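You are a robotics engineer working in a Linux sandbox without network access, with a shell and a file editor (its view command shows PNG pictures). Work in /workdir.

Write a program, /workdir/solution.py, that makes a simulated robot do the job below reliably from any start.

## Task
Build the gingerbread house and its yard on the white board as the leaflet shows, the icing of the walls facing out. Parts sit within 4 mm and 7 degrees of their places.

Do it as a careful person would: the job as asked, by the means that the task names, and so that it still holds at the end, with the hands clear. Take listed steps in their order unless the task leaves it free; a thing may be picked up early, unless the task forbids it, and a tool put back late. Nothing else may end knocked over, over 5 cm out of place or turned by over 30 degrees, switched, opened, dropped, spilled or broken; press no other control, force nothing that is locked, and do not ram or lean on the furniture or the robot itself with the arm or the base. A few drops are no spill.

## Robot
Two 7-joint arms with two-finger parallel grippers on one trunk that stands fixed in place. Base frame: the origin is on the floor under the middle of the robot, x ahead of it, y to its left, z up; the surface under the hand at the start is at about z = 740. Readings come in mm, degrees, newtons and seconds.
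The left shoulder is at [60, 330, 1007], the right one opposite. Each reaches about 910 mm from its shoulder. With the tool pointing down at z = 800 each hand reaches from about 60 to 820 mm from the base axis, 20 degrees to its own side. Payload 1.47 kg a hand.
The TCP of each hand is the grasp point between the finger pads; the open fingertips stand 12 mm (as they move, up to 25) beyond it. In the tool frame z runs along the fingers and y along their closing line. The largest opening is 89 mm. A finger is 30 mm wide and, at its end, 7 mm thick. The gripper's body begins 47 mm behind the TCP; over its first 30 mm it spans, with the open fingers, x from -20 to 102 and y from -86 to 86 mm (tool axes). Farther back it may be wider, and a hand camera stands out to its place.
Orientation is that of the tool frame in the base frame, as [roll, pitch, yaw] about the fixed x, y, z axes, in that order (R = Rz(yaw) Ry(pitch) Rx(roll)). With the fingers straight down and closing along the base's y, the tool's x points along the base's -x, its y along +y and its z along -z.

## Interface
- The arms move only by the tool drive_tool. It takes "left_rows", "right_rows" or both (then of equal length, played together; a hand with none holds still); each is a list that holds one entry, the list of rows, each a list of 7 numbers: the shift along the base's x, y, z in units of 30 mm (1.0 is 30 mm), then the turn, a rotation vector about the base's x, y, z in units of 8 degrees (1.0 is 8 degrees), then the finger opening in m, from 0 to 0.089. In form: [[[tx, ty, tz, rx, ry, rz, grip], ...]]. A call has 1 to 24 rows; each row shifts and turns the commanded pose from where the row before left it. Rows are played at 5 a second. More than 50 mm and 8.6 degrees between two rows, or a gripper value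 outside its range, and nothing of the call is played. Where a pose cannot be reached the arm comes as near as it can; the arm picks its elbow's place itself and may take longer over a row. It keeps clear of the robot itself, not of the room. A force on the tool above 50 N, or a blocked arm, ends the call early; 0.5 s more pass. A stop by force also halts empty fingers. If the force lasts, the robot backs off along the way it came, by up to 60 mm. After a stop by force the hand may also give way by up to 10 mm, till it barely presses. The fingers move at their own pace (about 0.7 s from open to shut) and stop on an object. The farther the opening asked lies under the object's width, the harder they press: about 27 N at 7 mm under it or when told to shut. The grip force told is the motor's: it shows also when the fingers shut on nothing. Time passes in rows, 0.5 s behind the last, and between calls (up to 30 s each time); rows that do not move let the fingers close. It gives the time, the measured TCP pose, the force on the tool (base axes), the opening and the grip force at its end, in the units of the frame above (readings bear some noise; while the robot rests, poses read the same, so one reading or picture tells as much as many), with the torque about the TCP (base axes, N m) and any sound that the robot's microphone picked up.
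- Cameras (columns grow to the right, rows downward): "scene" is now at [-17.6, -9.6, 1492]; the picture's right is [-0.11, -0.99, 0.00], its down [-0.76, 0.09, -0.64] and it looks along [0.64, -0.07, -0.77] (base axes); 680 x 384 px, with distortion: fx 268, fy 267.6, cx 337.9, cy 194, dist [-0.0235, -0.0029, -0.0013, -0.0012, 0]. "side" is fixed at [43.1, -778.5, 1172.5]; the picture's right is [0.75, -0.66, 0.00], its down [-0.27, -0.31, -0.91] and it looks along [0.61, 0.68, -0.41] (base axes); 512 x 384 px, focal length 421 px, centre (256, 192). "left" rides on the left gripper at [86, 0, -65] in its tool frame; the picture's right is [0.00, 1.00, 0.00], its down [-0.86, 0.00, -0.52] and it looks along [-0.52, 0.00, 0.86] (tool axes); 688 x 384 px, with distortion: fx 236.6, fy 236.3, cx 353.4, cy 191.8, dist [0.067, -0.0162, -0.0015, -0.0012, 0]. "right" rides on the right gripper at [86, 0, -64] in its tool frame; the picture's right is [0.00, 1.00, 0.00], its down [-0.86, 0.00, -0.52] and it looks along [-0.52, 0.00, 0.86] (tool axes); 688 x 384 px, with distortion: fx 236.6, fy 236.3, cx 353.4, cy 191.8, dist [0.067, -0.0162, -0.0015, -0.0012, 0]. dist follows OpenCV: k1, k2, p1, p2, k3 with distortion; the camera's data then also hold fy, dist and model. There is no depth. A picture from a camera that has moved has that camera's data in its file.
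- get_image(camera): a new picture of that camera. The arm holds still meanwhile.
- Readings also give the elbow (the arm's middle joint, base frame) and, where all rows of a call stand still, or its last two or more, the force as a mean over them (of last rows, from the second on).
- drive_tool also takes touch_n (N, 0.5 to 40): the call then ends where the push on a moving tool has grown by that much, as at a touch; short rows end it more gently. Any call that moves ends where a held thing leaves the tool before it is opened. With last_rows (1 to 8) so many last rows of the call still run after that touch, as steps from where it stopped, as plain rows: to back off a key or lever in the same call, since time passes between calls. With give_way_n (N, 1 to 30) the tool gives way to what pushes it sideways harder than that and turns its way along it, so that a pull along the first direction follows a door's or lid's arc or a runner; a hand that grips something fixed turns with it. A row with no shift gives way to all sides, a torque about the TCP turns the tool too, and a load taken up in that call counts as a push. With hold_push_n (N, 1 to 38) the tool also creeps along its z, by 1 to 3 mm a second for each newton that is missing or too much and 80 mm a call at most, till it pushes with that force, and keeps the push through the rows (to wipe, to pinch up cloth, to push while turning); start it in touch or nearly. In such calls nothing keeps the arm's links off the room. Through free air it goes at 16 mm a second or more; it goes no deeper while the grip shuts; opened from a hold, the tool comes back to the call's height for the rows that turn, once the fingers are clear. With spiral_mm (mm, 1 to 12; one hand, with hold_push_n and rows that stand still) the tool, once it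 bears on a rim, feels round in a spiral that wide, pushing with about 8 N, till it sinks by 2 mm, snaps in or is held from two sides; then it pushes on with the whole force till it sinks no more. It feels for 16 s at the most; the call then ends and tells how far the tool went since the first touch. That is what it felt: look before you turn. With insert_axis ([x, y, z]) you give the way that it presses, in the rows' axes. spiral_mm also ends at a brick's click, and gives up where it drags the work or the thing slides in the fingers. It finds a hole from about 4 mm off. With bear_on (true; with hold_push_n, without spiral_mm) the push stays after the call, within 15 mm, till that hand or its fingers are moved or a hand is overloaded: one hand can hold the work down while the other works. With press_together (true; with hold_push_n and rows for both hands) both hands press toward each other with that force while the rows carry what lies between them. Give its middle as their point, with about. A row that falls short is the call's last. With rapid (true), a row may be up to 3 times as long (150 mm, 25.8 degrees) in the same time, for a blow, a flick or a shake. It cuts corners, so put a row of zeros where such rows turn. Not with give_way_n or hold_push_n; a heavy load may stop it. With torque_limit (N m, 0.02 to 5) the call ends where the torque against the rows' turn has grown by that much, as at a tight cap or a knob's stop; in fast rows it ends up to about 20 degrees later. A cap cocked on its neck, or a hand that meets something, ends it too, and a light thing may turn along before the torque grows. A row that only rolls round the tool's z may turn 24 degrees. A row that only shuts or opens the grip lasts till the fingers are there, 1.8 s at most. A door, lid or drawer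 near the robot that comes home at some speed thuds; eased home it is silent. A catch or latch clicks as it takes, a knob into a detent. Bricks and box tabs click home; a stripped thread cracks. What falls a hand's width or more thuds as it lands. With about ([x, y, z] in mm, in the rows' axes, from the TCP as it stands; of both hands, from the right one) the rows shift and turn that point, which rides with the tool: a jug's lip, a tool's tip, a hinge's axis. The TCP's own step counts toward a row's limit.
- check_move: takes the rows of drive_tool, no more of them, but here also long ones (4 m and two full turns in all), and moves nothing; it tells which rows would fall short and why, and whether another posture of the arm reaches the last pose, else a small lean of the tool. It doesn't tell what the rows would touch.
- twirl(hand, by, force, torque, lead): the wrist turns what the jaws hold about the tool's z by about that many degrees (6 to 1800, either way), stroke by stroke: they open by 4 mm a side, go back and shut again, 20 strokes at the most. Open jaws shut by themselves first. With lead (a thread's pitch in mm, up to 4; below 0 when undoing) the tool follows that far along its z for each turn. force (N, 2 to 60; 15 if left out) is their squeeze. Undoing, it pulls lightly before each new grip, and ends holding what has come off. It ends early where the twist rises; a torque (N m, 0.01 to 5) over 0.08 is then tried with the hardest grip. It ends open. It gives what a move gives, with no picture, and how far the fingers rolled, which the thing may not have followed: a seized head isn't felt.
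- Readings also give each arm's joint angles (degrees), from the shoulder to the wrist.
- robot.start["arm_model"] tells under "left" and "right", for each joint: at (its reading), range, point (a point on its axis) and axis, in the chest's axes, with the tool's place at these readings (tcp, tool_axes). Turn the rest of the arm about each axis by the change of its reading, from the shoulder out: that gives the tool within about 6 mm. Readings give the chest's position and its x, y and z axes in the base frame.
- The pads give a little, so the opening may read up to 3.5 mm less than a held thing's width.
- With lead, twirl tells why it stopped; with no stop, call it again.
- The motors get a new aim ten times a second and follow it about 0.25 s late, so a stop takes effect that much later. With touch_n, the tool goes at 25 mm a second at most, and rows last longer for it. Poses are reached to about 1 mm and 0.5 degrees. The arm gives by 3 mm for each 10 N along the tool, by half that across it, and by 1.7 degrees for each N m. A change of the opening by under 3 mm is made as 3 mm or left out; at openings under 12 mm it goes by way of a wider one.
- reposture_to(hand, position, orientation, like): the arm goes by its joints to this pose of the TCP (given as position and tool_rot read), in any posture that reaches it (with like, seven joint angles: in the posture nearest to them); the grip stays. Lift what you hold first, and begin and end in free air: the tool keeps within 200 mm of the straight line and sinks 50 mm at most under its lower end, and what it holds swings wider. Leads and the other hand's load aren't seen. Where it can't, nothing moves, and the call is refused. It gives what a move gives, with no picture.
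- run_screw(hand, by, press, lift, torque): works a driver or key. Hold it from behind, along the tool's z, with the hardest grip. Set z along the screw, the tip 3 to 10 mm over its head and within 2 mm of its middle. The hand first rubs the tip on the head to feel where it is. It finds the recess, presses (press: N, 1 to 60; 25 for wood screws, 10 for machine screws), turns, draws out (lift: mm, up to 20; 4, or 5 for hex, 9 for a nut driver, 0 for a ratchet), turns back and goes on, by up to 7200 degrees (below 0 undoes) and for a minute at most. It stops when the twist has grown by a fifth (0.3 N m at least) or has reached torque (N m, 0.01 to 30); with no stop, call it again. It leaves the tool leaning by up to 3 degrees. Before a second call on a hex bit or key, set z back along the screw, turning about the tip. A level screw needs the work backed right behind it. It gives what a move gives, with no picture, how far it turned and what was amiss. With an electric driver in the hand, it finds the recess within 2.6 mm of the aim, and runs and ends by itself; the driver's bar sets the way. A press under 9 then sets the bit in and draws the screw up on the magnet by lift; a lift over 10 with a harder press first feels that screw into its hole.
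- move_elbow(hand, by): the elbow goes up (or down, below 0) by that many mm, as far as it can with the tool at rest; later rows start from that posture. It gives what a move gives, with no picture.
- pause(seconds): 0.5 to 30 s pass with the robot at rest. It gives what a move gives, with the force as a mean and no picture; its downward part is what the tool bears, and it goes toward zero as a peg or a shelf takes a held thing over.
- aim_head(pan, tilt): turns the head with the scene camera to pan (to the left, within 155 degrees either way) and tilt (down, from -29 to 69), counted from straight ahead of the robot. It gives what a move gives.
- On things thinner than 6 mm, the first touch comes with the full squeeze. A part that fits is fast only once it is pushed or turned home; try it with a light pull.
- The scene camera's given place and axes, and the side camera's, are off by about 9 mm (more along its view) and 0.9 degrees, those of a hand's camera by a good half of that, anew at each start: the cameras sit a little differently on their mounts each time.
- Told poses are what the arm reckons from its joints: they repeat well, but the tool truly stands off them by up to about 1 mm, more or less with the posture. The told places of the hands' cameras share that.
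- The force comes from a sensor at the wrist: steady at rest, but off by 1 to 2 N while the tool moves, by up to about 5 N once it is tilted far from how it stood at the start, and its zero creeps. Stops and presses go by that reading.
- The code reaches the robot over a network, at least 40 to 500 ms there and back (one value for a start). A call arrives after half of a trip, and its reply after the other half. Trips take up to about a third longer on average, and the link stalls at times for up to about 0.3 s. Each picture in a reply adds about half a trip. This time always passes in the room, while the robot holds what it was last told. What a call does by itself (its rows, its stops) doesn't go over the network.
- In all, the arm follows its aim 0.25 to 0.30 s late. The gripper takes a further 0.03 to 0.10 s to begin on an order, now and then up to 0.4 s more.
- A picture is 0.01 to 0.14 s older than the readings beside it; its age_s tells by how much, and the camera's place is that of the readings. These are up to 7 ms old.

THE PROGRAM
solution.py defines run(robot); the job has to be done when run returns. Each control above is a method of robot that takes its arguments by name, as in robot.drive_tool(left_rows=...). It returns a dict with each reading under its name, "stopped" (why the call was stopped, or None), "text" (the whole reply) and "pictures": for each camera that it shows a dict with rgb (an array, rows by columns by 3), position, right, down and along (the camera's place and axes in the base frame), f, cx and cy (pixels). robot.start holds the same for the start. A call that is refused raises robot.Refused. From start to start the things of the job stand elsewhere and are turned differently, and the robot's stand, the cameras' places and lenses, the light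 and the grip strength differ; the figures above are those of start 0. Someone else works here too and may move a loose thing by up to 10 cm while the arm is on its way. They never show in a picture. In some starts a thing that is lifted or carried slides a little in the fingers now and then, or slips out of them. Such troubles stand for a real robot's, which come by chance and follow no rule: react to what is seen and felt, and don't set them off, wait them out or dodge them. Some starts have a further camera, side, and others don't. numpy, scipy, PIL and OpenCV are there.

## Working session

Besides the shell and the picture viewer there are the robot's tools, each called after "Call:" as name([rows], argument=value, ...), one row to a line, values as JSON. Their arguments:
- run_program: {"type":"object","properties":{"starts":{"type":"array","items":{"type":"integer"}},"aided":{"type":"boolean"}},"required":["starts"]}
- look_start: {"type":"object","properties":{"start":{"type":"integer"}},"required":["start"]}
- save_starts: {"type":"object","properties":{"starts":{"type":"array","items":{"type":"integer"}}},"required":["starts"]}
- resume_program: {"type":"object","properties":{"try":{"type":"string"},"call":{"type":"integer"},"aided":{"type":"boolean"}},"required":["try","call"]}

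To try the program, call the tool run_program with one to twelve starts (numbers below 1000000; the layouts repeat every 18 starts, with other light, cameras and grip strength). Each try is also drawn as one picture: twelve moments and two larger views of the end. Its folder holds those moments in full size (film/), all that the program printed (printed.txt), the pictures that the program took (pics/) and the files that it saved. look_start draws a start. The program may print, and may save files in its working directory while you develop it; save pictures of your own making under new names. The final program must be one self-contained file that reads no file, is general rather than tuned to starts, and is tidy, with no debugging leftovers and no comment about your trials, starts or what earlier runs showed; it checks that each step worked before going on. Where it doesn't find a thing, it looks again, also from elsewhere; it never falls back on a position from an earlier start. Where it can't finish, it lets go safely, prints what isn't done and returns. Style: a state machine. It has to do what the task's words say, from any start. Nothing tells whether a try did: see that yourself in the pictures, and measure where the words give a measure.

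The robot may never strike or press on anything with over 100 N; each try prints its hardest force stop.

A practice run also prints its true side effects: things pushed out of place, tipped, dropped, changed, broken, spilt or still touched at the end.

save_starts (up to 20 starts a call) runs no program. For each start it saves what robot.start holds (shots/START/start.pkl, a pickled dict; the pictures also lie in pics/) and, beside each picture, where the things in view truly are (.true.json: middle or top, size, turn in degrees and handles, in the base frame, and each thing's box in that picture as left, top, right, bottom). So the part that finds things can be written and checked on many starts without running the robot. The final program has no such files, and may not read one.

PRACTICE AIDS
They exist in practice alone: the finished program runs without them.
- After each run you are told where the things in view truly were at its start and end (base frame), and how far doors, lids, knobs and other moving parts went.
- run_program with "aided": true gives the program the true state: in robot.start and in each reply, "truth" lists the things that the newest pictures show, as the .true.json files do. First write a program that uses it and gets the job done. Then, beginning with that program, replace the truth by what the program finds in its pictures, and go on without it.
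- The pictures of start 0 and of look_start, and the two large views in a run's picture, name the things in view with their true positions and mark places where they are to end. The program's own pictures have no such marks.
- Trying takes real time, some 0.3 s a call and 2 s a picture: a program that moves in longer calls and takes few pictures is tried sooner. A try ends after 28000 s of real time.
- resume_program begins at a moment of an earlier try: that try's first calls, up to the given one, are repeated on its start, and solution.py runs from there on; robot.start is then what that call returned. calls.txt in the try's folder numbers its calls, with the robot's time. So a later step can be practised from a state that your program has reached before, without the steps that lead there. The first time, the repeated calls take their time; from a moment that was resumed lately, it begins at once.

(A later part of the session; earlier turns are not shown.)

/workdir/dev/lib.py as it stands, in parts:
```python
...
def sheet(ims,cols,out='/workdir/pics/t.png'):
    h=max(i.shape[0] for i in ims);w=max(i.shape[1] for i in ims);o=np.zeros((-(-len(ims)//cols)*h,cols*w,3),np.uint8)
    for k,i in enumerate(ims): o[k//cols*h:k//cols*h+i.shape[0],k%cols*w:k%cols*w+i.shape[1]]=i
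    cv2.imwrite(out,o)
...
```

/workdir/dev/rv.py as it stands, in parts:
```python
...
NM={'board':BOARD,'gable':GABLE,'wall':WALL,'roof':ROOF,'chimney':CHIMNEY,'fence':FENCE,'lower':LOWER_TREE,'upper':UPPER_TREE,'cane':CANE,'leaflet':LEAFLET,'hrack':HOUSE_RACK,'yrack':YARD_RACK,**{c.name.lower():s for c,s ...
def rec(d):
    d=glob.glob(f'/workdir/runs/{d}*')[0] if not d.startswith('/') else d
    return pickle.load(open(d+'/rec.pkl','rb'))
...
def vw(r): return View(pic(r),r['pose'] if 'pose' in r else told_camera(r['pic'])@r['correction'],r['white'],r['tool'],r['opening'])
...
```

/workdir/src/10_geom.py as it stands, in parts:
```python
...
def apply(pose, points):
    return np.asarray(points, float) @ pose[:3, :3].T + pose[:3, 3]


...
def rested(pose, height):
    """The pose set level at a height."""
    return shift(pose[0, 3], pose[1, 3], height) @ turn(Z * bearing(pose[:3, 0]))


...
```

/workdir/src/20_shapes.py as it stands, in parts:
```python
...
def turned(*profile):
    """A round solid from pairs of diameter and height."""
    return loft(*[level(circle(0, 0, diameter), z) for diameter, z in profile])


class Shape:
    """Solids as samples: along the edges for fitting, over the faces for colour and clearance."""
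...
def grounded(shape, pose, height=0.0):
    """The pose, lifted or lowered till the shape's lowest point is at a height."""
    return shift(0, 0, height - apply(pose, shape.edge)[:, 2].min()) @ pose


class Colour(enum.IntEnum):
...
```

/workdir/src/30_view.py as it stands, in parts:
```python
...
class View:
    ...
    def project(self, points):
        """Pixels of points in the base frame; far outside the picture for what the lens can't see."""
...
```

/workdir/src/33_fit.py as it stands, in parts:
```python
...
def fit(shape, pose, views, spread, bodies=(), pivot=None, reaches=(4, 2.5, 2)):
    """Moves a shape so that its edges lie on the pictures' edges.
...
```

```bash
cd /workdir; cat src/40_arm.py; cat dev/hooks.py; cat build.sh sm lg; cat dev/rv.py dev/t25.py dev/t18.py dev/t32.py; ls runs | tail -20
```

```text
# ------------------------------------------------------------------ the arms

DOWN = frame(axes=np.diag([-1.0, 1.0, -1.0]))
ARM_SPAN = 649.0
WRIST_OFFSET = 76.0
WRIST_TO_TCP = 247.0
LEAST_SPARE = 6.0
LEAST_SHIFT, LEAST_TURN = 1.15, 0.55


def tool_pose(place, yaw, lean=(0, 0, 0)):
    """Fingers down, camera towards yaw + 180 degrees, then leaned by a level rotation vector."""
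    return shift(place) @ turn(lean) @ turn(Z * yaw) @ DOWN


class Arm:
    """One arm: its kinematics, its moves and its camera."""

    def __init__(self, robot, side):
        self.robot, self.side = robot, side
        self.sign = 1 if side == 'left' else -1
        model, chest = robot.start['arm_model'][side], np.array(robot.start['chest position'], float)
        self.zero, self.limits = np.array(model['at'], float), np.array(model['range'], float)
        self.pivots, self.axes = np.array(model['point']) + chest, unit(model['axis'])
        self.tool = frame(np.array(model['tcp']) + chest, np.array(model['tool_axes']).T)
        self.shoulder = chest + (60, 330 * self.sign, 0)
        self.home = tool_pose((380, 400 * self.sign, 1000), 180)
        self.forget_calibration()
        self.read(robot.start)
        self.grip = min(self.opening, 89.0)

    def forget_calibration(self):
        """The camera's pose in the tool frame, and its white."""
        self.mount, self.white = None, (1, 1, 1)

    def read(self, reply):
        def reading(name):
            return np.array(reply[f'{self.side}_{name}'], float)

        self.pose = frame(reading('position'), Rotation.from_euler('xyz', reading('tool_rot'), degrees=True).as_matrix())
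        self.opening, self.squeeze = float(reading('opening')), float(reading('gripper_force'))
        self.stopped = reply['stopped']

    def forward(self, joints):
        moved, pivots, axes = np.eye(4), [], []
        for pivot, axis, angle in zip(self.pivots, self.axes, joints - self.zero):
            pivots.append(apply(moved, pivot))
            axes.append(moved[:3, :3] @ axis)
            moved = shift(pivots[-1]) @ turn(axes[-1] * angle) @ shift(-pivots[-1]) @ moved
        return moved @ self.tool, np.array(pivots), np.array(axes)

    def posture(self, pose):
        """Joint angles for a pose with the elbow up and the arm least twisted."""
        joints = np.array([bearing(pose[:3, 3] - self.shoulder), 0, 0, 90, 0, 80, 0.0])
        for attempt in range(80):
            tool, pivots, axes = self.forward(joints)
            error = np.r_[(pose - tool)[:3, 3] / 300, np.radians(rotation_of(pose @ inverse(tool)))]
            jacobian = np.c_[np.cross(axes, tool[:3, 3] - pivots) / 300, axes].T
            solver = jacobian.T @ np.linalg.inv(jacobian @ jacobian.T + 1e-4 * np.eye(6))
            change = solver @ error
            if attempt < 60:
                change -= 0.3 * (np.eye(7) - solver @ jacobian) @ np.radians(joints * (0, 0, 1, 0, 1, 0, 0))
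            change *= min(1, 0.2 / max(1e-9, np.abs(change).max()))
            joints = np.clip(joints + np.degrees(change), self.limits[:, 0] + 2, self.limits[:, 1] - 2)
        return joints

    def spare_reach(self, poses):
        """By how much the arm could stretch farther at a pose, or at each of many."""
        axis = poses[..., :3, 2]
        wrist = poses[..., :3, 3] - WRIST_TO_TCP * axis - self.shoulder
        along, across = (wrist * axis).sum(-1), np.linalg.norm(np.cross(wrist, axis), axis=-1)
        return ARM_SPAN - np.hypot(along, across - WRIST_OFFSET)

    def strain(self, poses):
        """How awkward a pose is, or each of many; infinite where the arm can't take it."""
        outward = np.einsum('...i,...ij->...j', poses[..., :3, 3] - self.shoulder, poses[..., :3, :3])
        roll = np.degrees(np.abs(np.arctan2(outward[..., 1], outward[..., 0])))
        lean = np.degrees(np.arccos(np.clip(-poses[..., 2, 2], -1, 1)))
        spare = self.spare_reach(poses)
        strain = (lean / 40) ** 2 + (roll / 140) ** 4 + (np.maximum(45 - spare, 0) / 25) ** 2
        return np.where((spare > LEAST_SPARE) & (roll < 160) & (lean < 66), strain, np.inf)

    def within_reach(self, pose, spare):
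        """The pose, drawn towards the shoulder as far as it takes to leave so much spare reach."""
        inward = -direction(bearing(pose[:3, 3] - self.shoulder))
        for _ in range(60):
            if self.spare_reach(pose) < spare:
                pose = shift(6 * inward) @ pose
        return pose

    def split(self, pose):
        """A pose as place, yaw and lean; the yaw is counted so that the wrist never passes its stop."""
        axis = pose[:3, 2]
        lean = unit(np.cross(-Z, axis)) * angle_between(-Z, axis)
        yaw = bearing(-(turn(-lean) @ pose)[:3, 0])
        outward = bearing(pose[:3, 3] - self.shoulder)
        return np.r_[pose[:3, 3], outward + (yaw - outward) % 360, lean]

    def path(self, start, goal, stride, swing=7.0):
        """Poses from start to goal, at most stride mm and swing degrees apart."""
        a, b = self.split(start), self.split(goal)
        count = int(np.ceil(max(length((b - a)[:3]) / stride, length((b - a)[3:]) / swing, 1e-6)))
        return [tool_pose(c[:3], c[3], c[4:]) for c in np.linspace(a, b, count + 1)[1:]]

    def drive(self, poses, **options):
        rows = [np.r_[(b - a)[:3, 3] / 30, rotation_of(b @ inverse(a)) / 8, self.grip / 1000].tolist()
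                for a, b in zip([self.pose] + poses, poses)]
        self.read(self.robot.drive_tool(**{f'{self.side}_rows': [rows]}, **options))

    def move(self, *goals, stride=35.0, **options):
        """Drives through the goals; tells whether it got to the end without a stop."""
        poses = []
        for start, goal in zip((self.pose,) + goals, goals):
            poses += self.path(start, goal, stride)
        for first in range(0, len(poses), 24):
            self.drive(poses[first:first + 24], **options)
            if self.stopped or max(apart(self.pose, poses[:first + 24][-1])) > 5:
                return False
        return True

    def settle(self, goal, point=(0, 0, 0), **options):
        """Brings a point of the tool to where a goal has it, as nearly as the arm's least steps allow."""
        for _ in range(4):
            twist = rotation_of(goal @ inverse(self.pose))
            twist *= np.abs(twist) > LEAST_TURN / 2
            turned = shift(self.pose[:3, 3]) @ turn(twist) @ frame(axes=self.pose[:3, :3])
            miss = apply(goal, point) - apply(turned, point)
            miss *= np.abs(miss) > LEAST_SHIFT / 2
            if not miss.any() and not twist.any():
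                break
            if not self.move(shift(miss) @ turned, **options):
                return False
        return True

        self.grip = float(np.clip(opening, 0, 89))
        self.drive([self.pose] * 2)

    def look(self):
        picture = self.robot.get_image(camera=self.side)['pictures'][self.side]
        if self.mount is None:
            self.mount = inverse(self.pose) @ told_camera(picture)
        return View(picture, self.pose @ self.mount, self.white, self.pose, self.opening)

    def reposture(self, pose):
        """Goes by the joints to a pose in free air, in the posture that leaves the most play."""
        angles = Rotation.from_matrix(pose[:3, :3]).as_euler('xyz', degrees=True)
        try:
            self.read(self.robot.reposture_to(hand=self.side, position=pose[:3, 3].tolist(),
                                              orientation=angles.tolist(), like=self.posture(pose).tolist()))
        except self.robot.Refused:
            return False
        return not self.stopped




# ================= development hooks (not part of the final program)
import pickle, time, traceback
np.set_printoptions(suppress=True, precision=1, linewidth=200)
_L = open('log.txt', 'w'); _G = dict(t=0, truth=None, calls=0, b=None, rec=[], state='', pics=0)
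_NAMES = {BOARD: 'board', GABLE: 'gable', WALL: 'wall', ROOF: 'roof', CHIMNEY: 'chimney', FENCE: 'fence', LOWER_TREE: 'lower', UPPER_TREE: 'upper', CANE: 'cane', LEAFLET: 'leaflet', HOUSE_RACK: 'hrack', YARD_RACK: 'yrack', **{s: c.name.lower() for c, s in GUMDROPS.items()}}
_SH = {'snow board': BOARD, 'door gable': GABLE, 'window gable': GABLE, 'gingerbread wall': WALL, 'gingerbread roof': ROOF, 'biscuit chimney': CHIMNEY, 'biscuit fence': FENCE, 'tree lower half': LOWER_TREE, 'tree upper half': UPPER_TREE, 'candy cane': CANE}
def log(*a): print(*a, file=_L, flush=True)
def _err(shape, pose):
    c = [t for t in _G['truth'] or [] if _SH.get(t['name']) is shape]
    if not c or pose is None: return ''
    m = apply(pose, shape.middle); t = min(c, key=lambda t: length(m - t['centre']))
    return f"err{(m - t['centre']) @ pose[:3, :3]} tilt {angle_between(Z, pose[:3, 2]):.0f}/{t['tilt']}"
class _Spy:
    def __init__(s, r): s.r = r; s.start = r.start; s.Refused = r.Refused
    def __getattr__(s, n):
        f = getattr(s.r, n)
        def g(**k):
            r = f(**k); _G['calls'] += 1; _G['t'] = r.get('time', _G['t'])
            if n == 'get_image':
                _G['pics'] += 1
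                if 'truth' in r: _G['truth'] = r['truth']
            else: _G['last'] = {k: v for k, v in r.items() if k not in ('pictures', 'truth', 'text')}
            if n == 'get_image': pass
            elif r.get('stopped') and _G['state'] != 'insert': log('      STOP', n, str(r['stopped'])[:110])
            for line in r.get('text', '').split('\n'):
                if 'sound' in line.lower() or 'heard' in line.lower(): log('      SOUND', line[:120])
            return r
        return g
def _wrap(cls, name, after):
    f = getattr(cls, name)
    def g(self, *a, **k):
        r = f(self, *a, **k); after(self, r, *a, **k); return r
    setattr(cls, name, g)
def _F(side): return np.array(_G['last'][side + '_ft_force'])
def _moved(arm, ok, *goals, **k):
    if _G['state'] == 'insert' and (k.get('stride') == 1.4 or not ok):
        b = _G['b']; log('      push', k.get('touch_n'), step_between(b.job.seat.pose @ b.job.place_turn, b.part.pose), 'op', arm.opening, 'touch' if arm.stopped else '')
    elif not ok: log('      move failed', arm.side, step_between(goals[-1], arm.pose), 'F', _F(arm.side), 'J', np.round(_G['last'][arm.side + '_joint angles']), 'spare', round(float(arm.spare_reach(goals[-1]))))
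_wrap(Arm, 'move', _moved)
_wrap(Arm, 'set_grip', lambda arm, r, o: log(f"      grip {o:.1f} -> {arm.opening} {_G['last'][arm.side + '_gripper_force']} N F", _F(arm.side)))
_po0 = pads_offset
def pads_offset(*a):
    r = _po0(*a); log('    pads', r[1, 3].round(2)); return r
_wrap(Table, 'register', lambda t, r, p, pose: p.done or log('      reg', p.name, p.seat and p.seat.name, p.middle, p.pose[2, :3].round(2).tolist()))
_me0 = measure
def measure(shape, pose, views, bodies, pivot, play, stray):
    _depth[0] += 1; poses = about(pivot, scatter(stray, 1500)) @ pose
    a = sight(shape, pose, views, play, bodies, pivot, (5, 3, 2)); b = search(shape, poses, views, np.array(stray) / 3, bodies, pivot, tries=2); r = likeliest(a, b); _depth[0] -= 1
    sh = shape if shape in _NAMES else _G['b'].part.shape
    for v in views: _G['rec'][v.n]['fits'].append((_NAMES[sh], r.pose))
    m = shift(sh.middle)
    log(f"    meas {_NAMES[sh]} v{[v.n for v in views]} s{a.support:.2f} c{a.colour:.2f} n{a.samples:.0f}", _err(sh, a.pose), f"| {merit(b) - merit(a):+.2f}", step_between(pose @ m, b.pose @ m), 'TAKEN ' + _err(sh, b.pose) if r is b else '')
    return r
_view0 = View.__init__
def _view(self, picture, pose, white, tool=None, opening=0.0):
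    _view0(self, picture, pose, white, tool, opening); self.n = len(_G['rec'])
    _G['rec'].append(dict(pic={**picture, 'rgb': cv2.imencode('.png', picture['rgb'])[1]}, tool=tool, opening=opening, pose=pose, white=white, truth=_G['truth'], state=_G['state'], part=getattr(_G['b'].part, 'name', ''), fits=[], bodies=[(_NAMES[s], p) for s, p in _G['b'].table.bodies() if s in _NAMES]))
View.__init__ = _view
_depth = [0]
def _spy(name):
    f = globals()[name]
    def g(shape, pose, views, *a, **k):
        _depth[0] += 1
        try: r = f(shape, pose, views, *a, **k)
        finally: _depth[0] -= 1
        if not _depth[0] and r.pose is not None:
            if _G['state'] in ('grasp', 'show'): shape = _G['b'].part.shape
            nm = _NAMES.get(shape, 'rack')
            for v in views: _G['rec'][v.n]['fits'].append((nm, r.pose))
            if _G['state'] != 'calibrate': log(f"    {'learn' if _G['state'] in ('grasp', 'show') else 'seen' if _G['state'] == 'approach' and name == 'sight' else name} {nm} v{[v.n for v in views]} s{r.support:.2f} c{getattr(r, 'colour', 0):.2f} n{r.samples:.0f}", step_between(pose, r.pose) if name != 'search' else r.pose[:3, 3], _err(shape, r.pose))
        return r
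    globals()[name] = g
for _n in ('fit', 'sight', 'search'): _spy(_n)
_cal0 = calibrate
def calibrate(v, f):
    r = _cal0(v, f); log('    calibrate', len(v), step_between(np.eye(4), r[0]), r[2], _err(BOARD, r[1])); return r
_route0 = plan_route
def plan_route(arm, goal, *a, **k):
    r = _route0(arm, goal, *a, **k)
    if r is None: log('      NO ROUTE', arm.side, arm.split(arm.pose), arm.split(goal))
    return r
def _things(b): return [b.table.board, b.table.leaflet, *b.table.racks, *b.table.parts]
def _snap(b):
    T = _things(b); S = b.table.slots
    return dict(start={**_G['start'], **_G['last']}, arms=[(a.mount, a.white, a.grip) for a in b.arms], scene=(b.scene_correction, b.scene_white), early=[T.index(p) for p in b.early],
                things=[(T.index(t.carrier) if t.carrier else None, t.local, 'goal' if getattr(t, 'done', 0) else S.index(t.seat) if getattr(t, 'seat', None) in S else None) for t in T])
def _state(name):
    f = getattr(Builder, name)
    def g(self):
        _G['b'] = self; _G['state'] = name; t = time.process_time()
        if name != 'choose': log(f"{_G['t']:.0f}s #{_G['calls']} {name.upper()}", getattr(self.part, 'name', '') if name in ('plan', 'seek') else '')
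        else: _G['snaps'][_G['calls']] = _snap(self); pickle.dump(_G['snaps'], open('snaps.pkl', 'wb'))
        r = _TRICK(self, name) or f(self)
        if name == 'plan' and self.job:
            j = self.job; log(f'    {j.arm.side} cost {j.cost:.1f} w{j.width} to {j.seat.name} grasp', j.grasp[:3, 3], j.grasp[:3, 2], 'cam', j.grasp[:3, 0], f'cpu {time.process_time() - t:.1f}')
        return r
    setattr(Builder, name, g)
for _s in State:
    if _s is not State.DONE: _state(_s.name.lower())
_RESUME = None
def _TRICK(b, name): pass
_init0 = Builder.__init__
def _init(b, robot):
    _init0(b, robot); _G['b'] = b
    if _RESUME:
        T = _things(b); b.scene_correction, b.scene_white = _RESUME['scene']; b.early = [T[i] for i in _RESUME['early']]
        for a, v in zip(b.arms, _RESUME['arms']): a.mount, a.white, a.grip = v
        for t, (c, local, seat) in zip(T, _RESUME['things']):
            t.carrier, t.local = None if c is None else T[c], local
            if isinstance(t, Part): t.seat = t.goal if seat == 'goal' else None if seat is None else b.table.slots[seat]
        b.orient = lambda: (b.__dict__.pop('orient'), State.CHOOSE)[1]
Builder.__init__ = _init
_run0 = run
def run(robot):
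    spy = _Spy(robot); _G['snaps'] = {}
    if _RESUME: spy.start = _RESUME['start']; _G['calls'] = _RESUME['calls']
    _G['start'] = _G['last'] = {k: v for k, v in spy.start.items() if k not in ('pictures', 'truth', 'text')}
    try: _run0(spy)
    except Exception: log(traceback.format_exc()); print(traceback.format_exc()[-700:])
    log(f"END {_G['t']:.0f}s calls {_G['calls']} pics {_G['pics']} cpu {time.process_time():.0f}")
    pickle.dump(_G['rec'], open('rec.pkl', 'wb'))
#!/bin/bash
# build.sh [final] | build.sh RUN CALL [trick.py]
cd /workdir; cat src/*.py > solution.py
if [ "$1" != final ]; then cat dev/hooks.py >> solution.py
 if [ -n "$2" ]; then python - "$1" "$2" >> solution.py <<'P'
import pickle,sys,glob
S=pickle.load(open(glob.glob(f'runs/{sys.argv[1]}*/snaps.pkl')[0],'rb'));c=int(sys.argv[2]);s=S[c];s['calls']=c
print(f'_RESUME = pickle.loads({pickle.dumps(s)!r})')
P
 fi
 [ -n "$3" ] && cat $3 >> solution.py
fi
python -m py_compile solution.py && wc -l solution.py
#!/usr/bin/env python
# one line per transfer
import sys,re,glob
for d in sorted(sum((glob.glob(f'/workdir/runs/{a}*') for a in sys.argv[1:]),[])):
    print('==',d.split('/')[-1]);line='';st=''
    for l in open(d+'/log.txt'):
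        m=re.match(r'(\d+)s #(\d+) (\w+) ?(.*)',l)
        if m:
            st=m[3]
            if st=='PLAN': print(line);line=f"#{m[2]} {m[4].strip()}:"
            elif st in('APPROACH','GRASP','RELEASE','CHECK'): pass
            else: line+=' '+{'CARRY':'c','AIM':'a','INSERT':'i'}.get(st,st)
        elif ' cost ' in l: line+=' '+l.split()[0][0].upper()+l.split()[2]+('' if line.split(':')[0].split(' ',1)[1] in l else '>'+l.split(' to ')[1].split(' grasp')[0])
        elif 'push' in l: v=re.search(r'\[(.*?)\]',l)[1].split();line+=f"({float(v[2]):.0f}{'' if 'touch' in l else '!'})"
        elif 'TAKEN' in l: e=re.findall(r'err\[(.*?)\]',l);line+=' T'+st[:2].lower()+(str([round(max(abs(float(x)) for x in q.split())) for q in e]).replace(', ','>') if e else '')
        elif 'left the tool' in l: line+=' SLIP'
        elif 'STOP' in l: line+=' stop'
        elif 'SOUND' in l: line+=' '+l.split()[-1]
        elif 'move failed' in l: line+=' mf'
        elif 'NO ROUTE' in l: line+=' nr'
        elif l.startswith('END') or 'Error' in l: line+=' '+l.strip()
    print(line)
#!/bin/bash
# lg RUN [from-regex] [lines]  : compact log
grep -v "fit board\|search\|sight\|fit rack" /workdir/runs/$1/log.txt | cut -c1-${W:-160} | sed -n "/${2:-.}/,\$p" | head -${3:-9999}
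from lib import *
NM={'board':BOARD,'gable':GABLE,'wall':WALL,'roof':ROOF,'chimney':CHIMNEY,'fence':FENCE,'lower':LOWER_TREE,'upper':UPPER_TREE,'cane':CANE,'leaflet':LEAFLET,'hrack':HOUSE_RACK,'yrack':YARD_RACK,**{c.name.lower():s for c,s in GUMDROPS.items()}}
def rec(d):
    d=glob.glob(f'/workdir/runs/{d}*')[0] if not d.startswith('/') else d
    return pickle.load(open(d+'/rec.pkl','rb'))
def pic(r): return {**r['pic'],'rgb':cv2.imdecode(r['pic']['rgb'],1)}
def vw(r): return View(pic(r),r['pose'] if 'pose' in r else told_camera(r['pic'])@r['correction'],r['white'],r['tool'],r['opening'])
def show(r,scale=1.4,label='',crop=None,only=None):
    v=vw(r);items=[(NM[n],p) for n,p in r['fits'] if n in NM and (only is None or n in only)]
    return draw(v,items,scale,gain=1.15,flip=r['tool'] is not None,label=label+' '+r['state']+' '+r['part'],crop=crop)
def terr(r,shape,pose):
    c=[t for t in r['truth'] or [] if SH.get(t['name']) is shape]
    if not c: return np.full(3,np.nan)
    m=apply(pose,shape.middle);t=min(c,key=lambda t:length(m-t['centre']));return (m-t['centre'])@pose[:3,:3]
if __name__=='__main__':
    R=rec(sys.argv[1]);ids=list(map(int,sys.argv[2:]))
    sheet([show(R[i],1.4 if len(ids)<7 else .93,str(i)) for i in ids],2 if len(ids)<7 else 3)
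from rv import *
R=rec(sys.argv[1]);ims=[]
for i in map(int,sys.argv[2:]):
    r=R[i];v=vw(r);it=[(NM[n],p) for n,p in r['fits'] if n in NM and n!='board'][-1:]
    a=draw(v,it,3,gain=1.2,crop=(300,420),label=str(i));ims.append(a)
sheet(ims,min(len(ims),5))
from lay import *
W=pickle.load(open('worlds.pkl','rb'))
def table(n):
    tb=Table();b,l,rs,ps=W[n];tb.board.put(b);tb.leaflet.put(l)
    for r,p in zip(tb.racks,rs): r.put(p)
    for q,p in zip(tb.parts,ps):
        if p is not None: q.put(p)
    return tb
def lean(T): return round(angle_between(-Z,T[:3,2]))
if __name__=='__main__':
  for n in map(int,sys.argv[1:]):
    tb=table(n);arms=[Arm(FakeRobot(n),s) for s in('left','right')];out=[];t=time.time()
    for p in tb.parts:
        o=Obstacles(tb.bodies(p));pl=plan_transfer(arms,p.pose,p.source(),p.goal,o)
        nm=''.join(w[0] for w in p.name.split())
        if pl is None: out.append(f'{nm}:NONE'+str(p.pose[:2,3].round()))
        else:
            a=p.pose@pl.pick_turn@pl.grasp;b=p.goal.pose@pl.place_turn@pl.grasp
            out.append(f'{nm}:{pl.arm.side[0]}{pl.cost:.0f}({lean(a)},{lean(b)})'+(f'w{pl.width:.0f}' if pl.width>28 else ''))
        p.put(p.goal.pose,tb.board);p.seat=p.goal
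    print(n,round(time.time()-t),' '.join(out),flush=True)
from rv import *
C=[]
for run,ids,st in(('015_start2',range(175,181),0),('015_start5',range(183,189),0),('015_start2',range(162,168),1),('015_start10',range(219,225),1)):
    R=rec(run);P=[p for i in ids for n,p in R[i]['fits'] if n=='cane' and (abs(p[2,2])>.9)==st]
    r=R[ids[-1]];V=[vw(R[i]) for i in ids];B=[(NM[n],q) for n,q in r['bodies'] if n!='cane']
    P=max((sight(CANE,p,V,(2,2,1,1,1,2),B) for p in P),key=merit);print(P[1:],terr(r,CANE,P.pose),angle_between(Z,P.pose[:3,2]));C+=[(P.pose,[v],B) for v in V]
def sc(**k):
    sh=Shape(cane_solids(**k),1.5);F=[fit(sh,p,V,(1,1,1,1,1,1),B,None,(2.5,2)) for p,V,B in C];return sum(f.support*f.samples for f in F)/sum(f.samples for f in F)
for k,vs in dict(H=(56,57,58,59,60,61),B=(5.5,5.6,5.7,5.8),R=(9,9.5,10,10.5,11),D=(7.4,7.8,8.2)).items(): print(k,[(v,round(sc(**{k:v}),3)) for v in vs],flush=True)
ims=[draw(V[0],[(CANE,fit(CANE,p,V,(1,1,1,1,1,1),B).pose)],4,bodies=B,crop=(400,400),gain=1.1) for p,V,B in C[::3]];sheet(ims,4)
007_start30
007_start34
009_start51
010_start36
010_start37
010_start39
010_start42
010_start43
010_start45
010_start46
010_start48
010_start49
011_start2
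012_start2
013_start2
014_start2
015_start10
015_start2
015_start5
016_start5
```

```bash
cd /workdir; cat dev/lib.py | head -70; ./lg 016_start5 "." 140
```

```text
import glob,pickle,json,os,time,sys
for _f in sorted(glob.glob('/workdir/src/*.py')): exec(compile(open(_f).read(),_f,'exec'))
np.set_printoptions(suppress=True,precision=2,linewidth=170)
def picfile(p):
    p=p.replace('.png','');d=json.load(open(p+'.json'));d['rgb']=cv2.imread(p+'.png')[:,:,::-1].copy();return d
def draw(view,items,scale=2,bodies=None,gain=1.0,crop=None,flip=True,label=''):
    im=cv2.resize(np.clip(view.rgb[:,:,::-1]*gain,0,255).astype(np.uint8),None,fx=scale,fy=scale,interpolation=cv2.INTER_CUBIC);allp=[]
    for k,(sh,T) in enumerate(items):
        s=view.outline(sh,T,[b for b in (items if bodies is None else bodies) if b[1] is not T])
        uv=(view.project(apply(T,sh.edge[s]))+.5)*scale-.5;allp+=list(uv)
        for u in uv: cv2.circle(im,(int(u[0]*16),int(u[1]*16)),10,(255,255,0),-1,cv2.LINE_AA,4)
    if crop and len(allp):
        c=(np.min(allp,0)+np.max(allp,0))/2;im=cv2.getRectSubPix(im,crop,(float(round(c[0]))+.5,float(round(c[1]))+.5))
    elif crop: im=im[:crop[1],:crop[0]]
    if flip: im=im[::-1,::-1].copy()
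    if label: cv2.putText(im,label,(3,14),0,.5,(0,255,255),1)
    return im
def sheet(ims,cols,out='/workdir/pics/t.png'):
    h=max(i.shape[0] for i in ims);w=max(i.shape[1] for i in ims);o=np.zeros((-(-len(ims)//cols)*h,cols*w,3),np.uint8)
    for k,i in enumerate(ims): o[k//cols*h:k//cols*h+i.shape[0],k%cols*w:k%cols*w+i.shape[1]]=i
    cv2.imwrite(out,o)
SH={'snow board':BOARD,'door gable':GABLE,'window gable':GABLE,'gingerbread wall':WALL,'gingerbread roof':ROOF,'biscuit chimney':CHIMNEY,'biscuit fence':FENCE,'tree lower half':LOWER_TREE,'tree upper half':UPPER_TREE,'candy cane':CANE}
def tpose(t):
    sh=SH[t['name']];return sh,shift(t['centre'])@turn(Z*t['yaw'])@shift(-sh.middle)
0s #560 PLAN left candy cane
    right cost 3.1 w7.8 to left candy cane grasp [10.   0.  81.9] [ 0.  0. -1.] cam [1. 0. 0.] cpu 4.6
0s #560 APPROACH 
    seen cane v[0] s0.68 c0.46 n90 [ 0.7 -0.  -0.1  0.1  0.2  0. ] err[ 0.9  0.  -1. ] tilt 0/2
      reg left candy cane a rack [ 596.9 -277.   781. ] [-0.0, 0.0, 1.0]
1071s #562 GRASP 
      grip 0.0 -> 7.5 28.1 N F [-0.5 -0.7 -0.1]
    learn cane v[1] s0.56 c0.09 n179 [ 2.9  0.  -0.3  0.  -0.9 -0. ] err[ 3.1 -0.1 -0.2] tilt 1/2
1082s #571 CARRY 
    meas cane v[2] s0.54 c0.07 n232 err[ 2.6 -0.2 -0.6] tilt 1/2 | -0.00 [  2.    0.   24.3   0.  -10.2   0. ] 
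1088s #574 AIM 
    meas cane v[4] s0.51 c0.35 n230 err[ 3.   0.1 -0.6] tilt 1/2 | -0.04 [ -2.4  -0.  -19.3  -0.    1.1  -0. ] 
1091s #576 INSERT 
      push 3.5 [ 1.3 -0.3  9.6 -0.1 -0.4  0. ] op 7.5 touch
      push 7 [ 1.2 -1.1  0.6 -0.2 -0.7 -0.1] op 7.5 touch
1099s #580 RELEASE 
      grip 19.8 -> 19.7 0.2 N F [ 0.  -0.7 -0.3]
1102s #582 CHECK 
    meas cane v[5] s0.55 c0.28 n106 err[-2.6  0.6 -0. ] tilt 1/4 | +0.42 [ 4.7 -0.8  0.9  1.3  3.4  2.5] TAKEN err[1.9 0.6 1. ] tilt 4/4
      reg left candy cane None [509.8 -16.  782.9] [-0.06, 0.02, 1.0]
    meas cane v[5, 6, 7] s0.54 c0.22 n474 err[-2.4  0.5 -0. ] tilt 1/4 | +0.40 [ 1.4 -0.  -0.6  2.2  7.3  0.2] TAKEN err[-1.1  1.2 -0.7] tilt 8/4
      reg left candy cane None [508.5 -18.9 781.5] [-0.13, 0.04, 0.99]
1108s #587 SEEK left candy cane
      reg left candy cane None [509.9 -15.9 781.7] [-0.02, 0.01, 1.0]
      reg left candy cane None [508.7 -18.2 781.7] [-0.11, 0.04, 0.99]
1147s #602 PLAN left candy cane
    right cost 5.1 w7.8 to left candy cane grasp [17.2  0.  68.8] [-0.3  0.  -0.9] cam [ 0.9  0.  -0.3] cpu 24.0
1147s #602 APPROACH 
    meas cane v[15] s0.79 c0.92 n166 err[-0.7  0.3 -0.4] tilt 6/4 | -0.00 [-0.3 -0.9  0.   0.  -0.  -0.4] 
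      reg left candy cane None [509.5 -18.6 781.7] [-0.11, 0.04, 0.99]
1182s #604 GRASP 
      grip 0.0 -> 8.1 27.8 N F [-0.7 -0.7  0.2]
    learn cane v[16] s0.76 c0.58 n172 [ 1.   0.   0.8 -0.   0.1  0. ] err[ 0.3 -0.1  0.3] tilt 7/5
1189s #609 CARRY 
    meas cane v[17] s0.79 c0.67 n198 err[0.5 0.8 0.2] tilt 6/5 | -0.00 [ 2.4 -0.   1.   0.   1.3  0. ] 
1191s #612 AIM 
      NO ROUTE right [509.3 -12.7 880.1 257.3 -19.7   4.5   0. ] [509.9 -13.3 836.4 257.  -19.6   4.5   0. ]
    meas cane v[19] s0.78 c0.66 n198 err[ 0.6  0.1 -0.5] tilt 0/2 | +0.00 [ 1.4 -0.   0.6  0.   0.5  0. ] 
1195s #614 INSERT 
      push 3.5 [0.2 0.3 9.5 0.1 0.2 0.1] op 8.1 touch
      push 7 [-1.  -0.1 -0.   0.2  0.5  0. ] op 8.1 touch
1203s #618 RELEASE 
      grip 19.8 -> 20.0 0.0 N F [-0.5 -0.8 -0.3]
1206s #620 CHECK 
    meas cane v[20] s0.63 c0.57 n165 err[-2.1 -0.1  0.2] tilt 0/4 | +0.26 [-1.9  0.1 -4.1  0.3  5.2  0.7] TAKEN err[-3.8 -0.  -4.2] tilt 5/4
      reg left candy cane None [508.1 -22.1 778.1] [-0.09, 0.01, 1.0]
    meas cane v[20, 21, 22] s0.56 c0.35 n467 err[-2.   0.1 -0. ] tilt 0/4 | +0.34 [ 1.8 -0.6 -1.  -0.5  6.2 -0.8] TAKEN err[-0.3 -0.1 -1. ] tilt 6/4
      reg left candy cane None [509.  -18.4 781.1] [-0.11, -0.01, 0.99]
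1214s #625 SEEK left candy cane
      reg left candy cane None [508.8 -15.5 781.5] [-0.01, 0.0, 1.0]
      reg left candy cane None [508.2 -18.1 781.7] [-0.1, 0.01, 0.99]
1254s #640 PLAN left candy cane
    right cost 3.9 w7.8 to left candy cane grasp [10.   0.  81.9] [ 0.  0. -1.] cam [1. 0. 0.] cpu 10.4
1254s #640 APPROACH 
    meas cane v[30] s0.77 c0.78 n104 err[ 0.2  0.3 -0.3] tilt 6/4 | +0.00 [ 0.4 -0.5  0.1  0.  -0.  -0.1] 
      reg left candy cane None [508.8 -17.8 781.7] [-0.1, 0.01, 0.99]
1275s #642 GRASP 
      grip 0.0 -> 7.5 28.3 N F [-0.4 -0.6  0.3]
    learn cane v[31] s0.54 c0.67 n202 [ 1.4  0.   1.  -0.  -0.4  0. ] err[1.4 0.6 0.8] tilt 6/4
1284s #649 CARRY 
    meas cane v[32] s0.54 c0.72 n235 err[1.2 0.3 0.2] tilt 6/4 | -0.15 [-24.4   0.  -31.7   0.   34.    0. ] 
1286s #652 AIM 
    meas cane v[34] s0.55 c0.76 n236 err[ 1.1  0.3 -0.1] tilt 1/2 | -0.24 [  0.5   0.  -22.6  -0.   -1.3  -0. ] 
1289s #654 INSERT 
      push 3.5 [-0.7  0.1  1.1  0.1 -0.1 -0. ] op 7.5 touch
1296s #659 RELEASE 
      grip 19.8 -> 19.7 0.1 N F [-0.3 -1.1  0.4]
1300s #661 CHECK 
    meas cane v[35] s0.55 c0.32 n106 err[-2.5  0.7  0.1] tilt 1/4 | +0.34 [ 1.5 -0.1 -2.2  2.   5.2  2.4] TAKEN err[-0.9  1.2 -2.2] tilt 6/4
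      reg left candy cane None [508.6 -18.8 780. ] [-0.09, 0.04, 1.0]
    meas cane v[35, 36, 37] s0.55 c0.24 n464 err[-2.4  0.8 -0.3] tilt 1/4 | +0.42 [ 1.5  0.4 -0.5  2.7  6.7  1.4] TAKEN err[-0.8  1.8 -1. ] tilt 7/4
      reg left candy cane None [508.  -18.6 781.2] [-0.12, 0.05, 0.99]
1306s #666 SEEK left candy cane
      reg left candy cane None [509.9 -16.4 781.3] [-0.03, 0.0, 1.0]
      reg left candy cane None [508.6 -18.  781.6] [-0.1, 0.03, 0.99]
1345s #681 PLAN left candy cane
    right cost 4.5 w7.8 to left candy cane grasp [15.6  0.  70.3] [-0.2  0.  -1. ] cam [ 1.   0.  -0.2] cpu 16.3
1345s #681 APPROACH 
    meas cane v[45] s0.78 c0.77 n149 err[-0.1  1.  -0.4] tilt 6/4 | -0.00 [ 0.  -0.4  0.   0.1 -0.  -0.5] 
      reg left candy cane None [509.  -18.  781.6] [-0.1, 0.03, 0.99]
1372s #683 GRASP 
      grip 0.0 -> 8.1 27.7 N F [-0.2 -0.9  0.1]
    learn cane v[46] s0.80 c0.60 n163 [ 0.1 -0.2  0.3 -0.1  0.1  0. ] err[ 0.1  0.9 -0.2] tilt 6/5
1381s #689 CARRY 
    meas cane v[47] s0.82 c0.68 n189 err[-0.3 -0.5 -0.6] tilt 6/5 | -0.03 [ 3.2 -0.   2.2  0.   1.4  0. ] 
      NO ROUTE right [512.   -9.  833.2 259.5 -15.1   4.8   0. ] [509.7 -14.4 882.9 257.2  -9.9   2.2   0. ]
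1381s #690 RETREAT 
1389s #693 CARRY 
    meas cane v[49] s0.66 c0.48 n189 err[-1.6 -0.5 -2.8] tilt 9/11 | +0.08 [ 4.2 -0.   5.4  0.   2.2  0. ] TAKEN err[ 3.7 -0.5  1.5] tilt 8/11
1389s #694 SHOW 
    meas cane v[50, 51] s0.70 c0.04 n317 err[-0.2  0.1 -5.7] tilt 12/11 | +0.33 [ 0.8 -0.   3.5 -0.   0.6  0. ] TAKEN err[ 0.2 -0.  -0.5] tilt 9/11
    learn cane v[50] s0.74 c0.52 n189 [ 0.4  0.1  0.4  0.   0.2 -0. ] err[ 0.8  0.1 -0.2] tilt 9/11
1402s #699 CARRY 
    meas cane v[52] s0.74 c0.53 n190 err[ 0.8  0.1 -0.2] tilt 9/11 | +0.01 [ 1.9  0.   1.3 -0.   0.9 -0. ] 
1406s #702 AIM 
      NO ROUTE right [509.7 -15.6 879.6 257.   -9.    2.    0. ] [509.2 -15.8 834.4 257.1  -9.3   2.1   0. ]
    meas cane v[54] s0.79 c0.68 n189 err[-0.1  0.8 -0.2] tilt 1/1 | -0.00 [-1.6 -0.  -1.1  0.  -0.4  0. ] 
1410s #704 INSERT 
      push 3.5 [ 0.1 -0.4  0.9  0.2  0.2 -0.2] op 8.1 touch
1416s #706 RELEASE 
      grip 19.8 -> 19.7 0.1 N F [-0.4 -1.   0.3]
1419s #708 CHECK 
    meas cane v[55] s0.60 c0.44 n148 err[-2.4  0.2  0.2] tilt 0/4 | +0.33 [ 5.8  0.1  3.1 -0.3  6.4 -0.5] TAKEN err[3.1 0.1 3.6] tilt 6/4
      reg left candy cane None [509.7 -14.6 785.2] [-0.11, -0.01, 0.99]
    meas cane v[55, 56, 57] s0.55 c0.31 n464 err[-2.2  0.4 -0.1] tilt 0/4 | +0.37 [ 2.3 -0.5 -1.1 -0.5  6.  -1.2] TAKEN err[-0.2  0.2 -1.2] tilt 6/4
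      reg left candy cane None [508.7 -18.2 780.9] [-0.1, -0.01, 0.99]
1425s #713 SEEK left candy cane
      reg left candy cane None [508.9 -16.1 781.6] [-0.02, -0.0, 1.0]
      reg left candy cane None [508.2 -18.1 781.4] [-0.11, 0.01, 0.99]
1463s #728 PLAN left candy cane
    right cost 3.7 w7.8 to left candy cane grasp [10.   0.  81.9] [ 0.  0. -1.] cam [1. 0. 0.] cpu 9.3
1463s #728 APPROACH 
    meas cane v[65] s0.74 c0.79 n104 err[-0.1  0.3 -0.6] tilt 6/4 | -0.00 [ 0.1 -0.5  0.   0.  -0.  -0.1] 
      reg left candy cane None [508.7 -18.1 781.4] [-0.11, 0.01, 0.99]
1483s #730 GRASP 
      grip 0.0 -> 7.5 27.6 N F [-0.7 -1.   0.5]
    learn cane v[66] s0.56 c0.76 n201 [ 1.5  0.1  1.3 -0.  -0.5  0. ] err[1.1 0.1 0.6] tilt 6/4
1493s #738 CARRY 
    meas cane v[67] s0.55 c0.73 n235 err[1.2 0.7 0.3] tilt 6/4 | -0.24 [  5.    0.  -14.1  -0.   -3.8  -0. ] 
1495s #741 AIM 
    meas cane v[69] s0.56 c0.77 n236 err[1.6 0.4 0.6] tilt 1/2 | -0.22 [  1.7   0.  -19.3  -0.   -4.6  -0. ] 
1498s #743 INSERT 
      push 3.5 [-0.9  0.   0.3  0.2  0.5 -0.2] op 7.5 touch
1504s #746 RELEASE 
      grip 19.8 -> 19.7 0.0 N F [-0.4 -0.8  0.4]
1507s #748 CHECK 
    meas cane v[70] s0.57 c0.32 n104 err[-2.6  0.8  0. ] tilt 0/4 | +0.34 [ 5.8 -0.2  5.   1.1  6.1 -0. ] TAKEN err[2.4 1.1 5.4] tilt 6/4
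      reg left candy cane None [509.7 -14.9 787.1] [-0.11, 0.02, 0.99]
    meas cane v[70, 71, 72] s0.55 c0.24 n450 err[-2.2  1.  -0. ] tilt 0/4 | +0.39 [ 1.4  0.3 -0.9  1.8  6.3  1. ] TAKEN err[-0.6  1.7 -1. ] tilt 7/4
      reg left candy cane None [508.2 -18.4 781.1] [-0.11, 0.03, 0.99]
1513s #753 SEEK left candy cane
      reg left candy cane None [508.4 -18.2 781.2] [-0.11, 0.03, 0.99]
      reg left candy cane None [508.5 -18.2 781.5] [-0.1, 0.02, 0.99]
1554s #768 PLAN left candy cane
    right cost 4.2 w7.8 to left candy cane grasp [15.6  0.  70.3] [-0.2  0.  -1. ] cam [ 1.   0.  -0.2] cpu 12.8
1554s #768 APPROACH 
    meas cane v[80] s0.79 c0.74 n150 err[-0.4  0.7 -0.5] tilt 6/4 | -0.00 [-0.  -0.7  0.   0.  -0.  -0. ] 
      reg left candy cane None [509.2 -18.4 781.5] [-0.1, 0.02, 0.99]
1577s #770 GRASP 
      grip 0.0 -> 8.1 28.6 N F [-0.7 -1.7  0.1]
```

```bash
cd /workdir; ./lg 016_start5 "PLAN red" 60; cd dev; cat > t33.py <<'E'
from rv import *
R=rec('016_start5')
for i,r in enumerate(R):
    f=[n for n,p in r['fits'] if n in('red','yellow','purple')]
    if f: print(i,r['state'],f,r['opening'],end=' | ')
print([ (t['name']) for t in R[-1]['truth']])
E
python t33.py
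```

```text
1716s #846 PLAN red gumdrop
    right cost 6.4 w18 to red gumdrop grasp [ 0.   0.  30.5] [ 0.  0. -1.] cam [1. 0. 0.] cpu 6.4
1716s #846 APPROACH 
    meas red v[106] s0.62 c0.68 n76  | +0.02 [  1.6  -1.7  -0.   -0.   -0.  -34.9] 
      reg red gumdrop None [ 361.7 -159.9  750. ] [0.0, 0.0, 1.0]
1733s #848 GRASP 
      grip 15.0 -> 16.8 3.9 N F [-0.2 -1.5  0.1]
    learn red v[107] s0.59 c0.78 n76 [-0.3 -0.  -0.5  0.  -0.3  0. ] 
1743s #857 CARRY 
    meas red v[108] s0.57 c0.74 n76  | -0.01 [-7.   0.  -4.4  0.  10.2 -0. ] 
1746s #860 AIM 
    meas red v[110] s0.62 c0.69 n76  | +0.04 [-3.7  0.  -1.7  0.  15.7 -0. ] 
1749s #862 INSERT 
      push 3.5 [ 0.7 -0.2 -0.6 -0.2  0.1 -0. ] op 16.8 touch
1753s #864 RELEASE 
      grip 30.0 -> 30.4 0.0 N F [-0.2 -1.3  0.1]
1757s #866 CHECK 
    meas red v[111] s0.23 c0.68 n61  | +0.31 [-4.3 -0.1 -7.6  1.  12.6 11.1] TAKEN 
      reg red gumdrop None [460.  -22.6 758.5] [-0.22, 0.04, 0.98]
    meas red v[111, 112, 113] s0.46 c0.52 n159  | +0.18 [-0.2 -0.8 -4.  -5.4  2.2 -1.4] TAKEN 
      reg red gumdrop None [463.3 -20.9 761.5] [-0.04, -0.09, 0.99]
1762s #871 SEEK red gumdrop
      reg red gumdrop None [463.1 -20.3 762. ] [0.0, -0.01, 1.0]
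      reg red gumdrop None [463.  -20.4 762. ] [0.0, 0.0, 1.0]
1800s #886 PLAN red gumdrop
1800s #886 FINISH 
END 1835s calls 888 pics 121 cpu 334
106 approach ['red'] 29.6 | 107 grasp ['red'] 16.8 | 108 carry ['red'] 16.8 | 110 aim ['red'] 16.8 | 111 check ['red', 'red'] 30.4 | 112 check ['red'] 20.3 | 113 check ['red'] 20.3 | 114 seek ['red', 'red', 'red', 'red', 'red'] 0.0 | 115 seek ['red', 'red', 'red', 'red', 'red'] 20.3 | 116 seek ['red', 'red', 'red', 'red', 'red'] 20.3 | 117 seek ['red', 'red', 'red', 'red', 'red'] 20.3 | 118 seek ['red', 'red', 'red', 'red', 'red'] 20.3 | 119 seek ['red', 'red', 'red', 'red', 'red'] 20.3 | 120 seek ['red', 'red', 'red', 'red', 'red'] 20.3 | ['snow board', 'window gable', 'door gable', 'gingerbread wall', 'gingerbread roof', 'tree lower half', 'tree upper half', 'biscuit fence', 'candy cane', 'gingerbread wall', 'gingerbread roof', 'tree lower half', 'tree upper half', 'biscuit fence', 'candy cane', 'biscuit chimney']
```

```bash
cd /workdir/dev; cat > t34.py <<'E'
from rv import *
R=rec('016_start5');ims=[]
for i in (106,107,110,111,112,113,117,118,119,120):
    r=R[i];v=vw(r);p=[p for n,p in r['fits'] if n=='red'][-1]
    c=v.project(apply(p,(0,0,9)))
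    a=cv2.getRectSubPix(np.clip(v.rgb[:,:,::-1]*1.2,0,255).astype(np.uint8),(70,70),tuple(map(float,c)))
    a=cv2.resize(a,None,fx=5,fy=5,interpolation=cv2.INTER_CUBIC)[::-1,::-1].copy();cv2.putText(a,str(i),(3,14),0,.5,(0,0,0),1);ims.append(a)
sheet(ims,5)
E
python t34.py
```

```text
(no output)
```

View /workdir/pics/t.png

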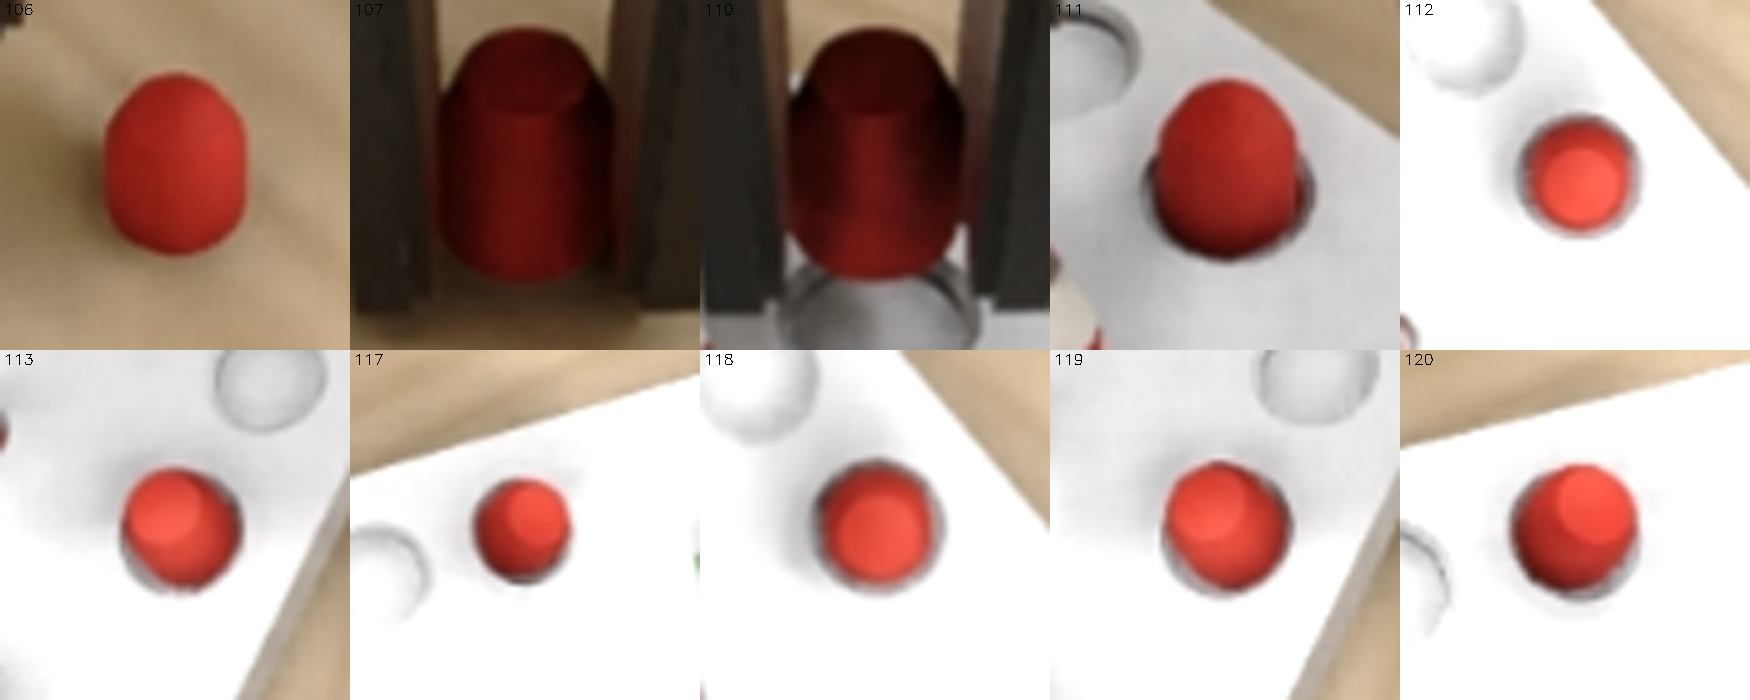

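```bash
cd /workdir/dev; cat > t35.py <<'E'
from rv import *
C=[]
for run in ('015_start2','015_start5','015_start10'):
    R=rec(run)
    for nm in ('red','yellow','purple'):
        ids=[i for i,r in enumerate(R) if r['state']=='survey' and any(n==nm for n,p in r['fits']) and r['tool'] is not None][-3:]
        P=[p for n,p in R[ids[-1]]['fits'] if n==nm][-1];V=[vw(R[i]) for i in ids]
        C.append((NM[nm].skin_colour[0],grounded(NM[nm],rested(P,0),740 if P[2,3]<743 else 745),V));print(run,nm,ids,P[:3,3])
R=rec('016_start5')
for i in (106,107): C.append((Colour.RED,[p for n,p in R[106]['fits'] if n=='red'][0],[vw(R[i])]))
def sc(D=18,h=13,d=13,H=20,d0=None,cs=C):
    F=[fit(Shape([(c,turned((d0 or D,0),(D,h),(d,H)))],1.5),p,V,(1,1,.05,.05,.05,.05),(),None,(2.5,2)) for c,p,V in cs];return round(sum(f.support*f.samples for f in F)/sum(f.samples for f in F),3)
k=dict(D=18,h=13,d=13,H=20)
for it in range(2):
  for n,vs in dict(H=(17,18,19,20,21,22),h=(10,11,12,13,14,15,16),d=(11,11.5,12,12.5,13,14),D=(17,17.5,18,18.5,19)).items():
    r=[(v,sc(**{**k,n:v})) for v in vs];k[n]=max(r,key=lambda a:a[1])[0];print(n,r,flush=True)
print(k,[(d0,sc(**k,d0=d0)) for d0 in (15,16,17,18,19,20)])
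E
python t35.py
```

```text
015_start2 red [30, 31, 32] [ 755.51 -264.76  736.71]
015_start2 yellow [33, 34, 35] [ 463.57 -353.57  742.78]
015_start2 purple [36, 37, 38] [ 409.24 -342.4   738.05]
015_start5 red [30, 31, 32] [ 359.24 -160.8   738.  ]
015_start5 yellow [33, 34, 35] [ 420.83 -277.39  742.6 ]
015_start5 purple [36, 37, 38] [ 445.71 -473.03  742.23]
015_start10 red [30, 31, 32] [ 531.47 -517.61  738.49]
015_start10 yellow [33, 34, 35] [ 407.8 -553.3  738.2]
015_start10 purple [36, 37, 38] [ 644.08 -531.99  739.31]
H [(17, 0.643), (18, 0.663), (19, 0.669), (20, 0.657), (21, 0.636), (22, 0.622)]
h [(10, 0.694), (11, 0.69), (12, 0.679), (13, 0.669), (14, 0.649), (15, 0.62), (16, 0.561)]
d [(11, 0.673), (11.5, 0.696), (12, 0.683), (12.5, 0.696), (13, 0.694), (14, 0.665)]
D [(17, 0.723), (17.5, 0.725), (18, 0.696), (18.5, 0.639), (19, 0.57)]
H [(17, 0.696), (18, 0.725), (19, 0.725), (20, 0.707), (21, 0.698), (22, 0.681)]
h [(10, 0.725), (11, 0.728), (12, 0.724), (13, 0.713), (14, 0.693), (15, 0.606), (16, 0.61)]
d [(11, 0.703), (11.5, 0.728), (12, 0.71), (12.5, 0.718), (13, 0.717), (14, 0.682)]
D [(17, 0.727), (17.5, 0.728), (18, 0.693), (18.5, 0.628), (19, 0.554)]
{'D': 17.5, 'h': 11, 'd': 11.5, 'H': 18} [(15, 0.672), (16, 0.71), (17, 0.733), (18, 0.708), (19, 0.625), (20, 0.515)]
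```

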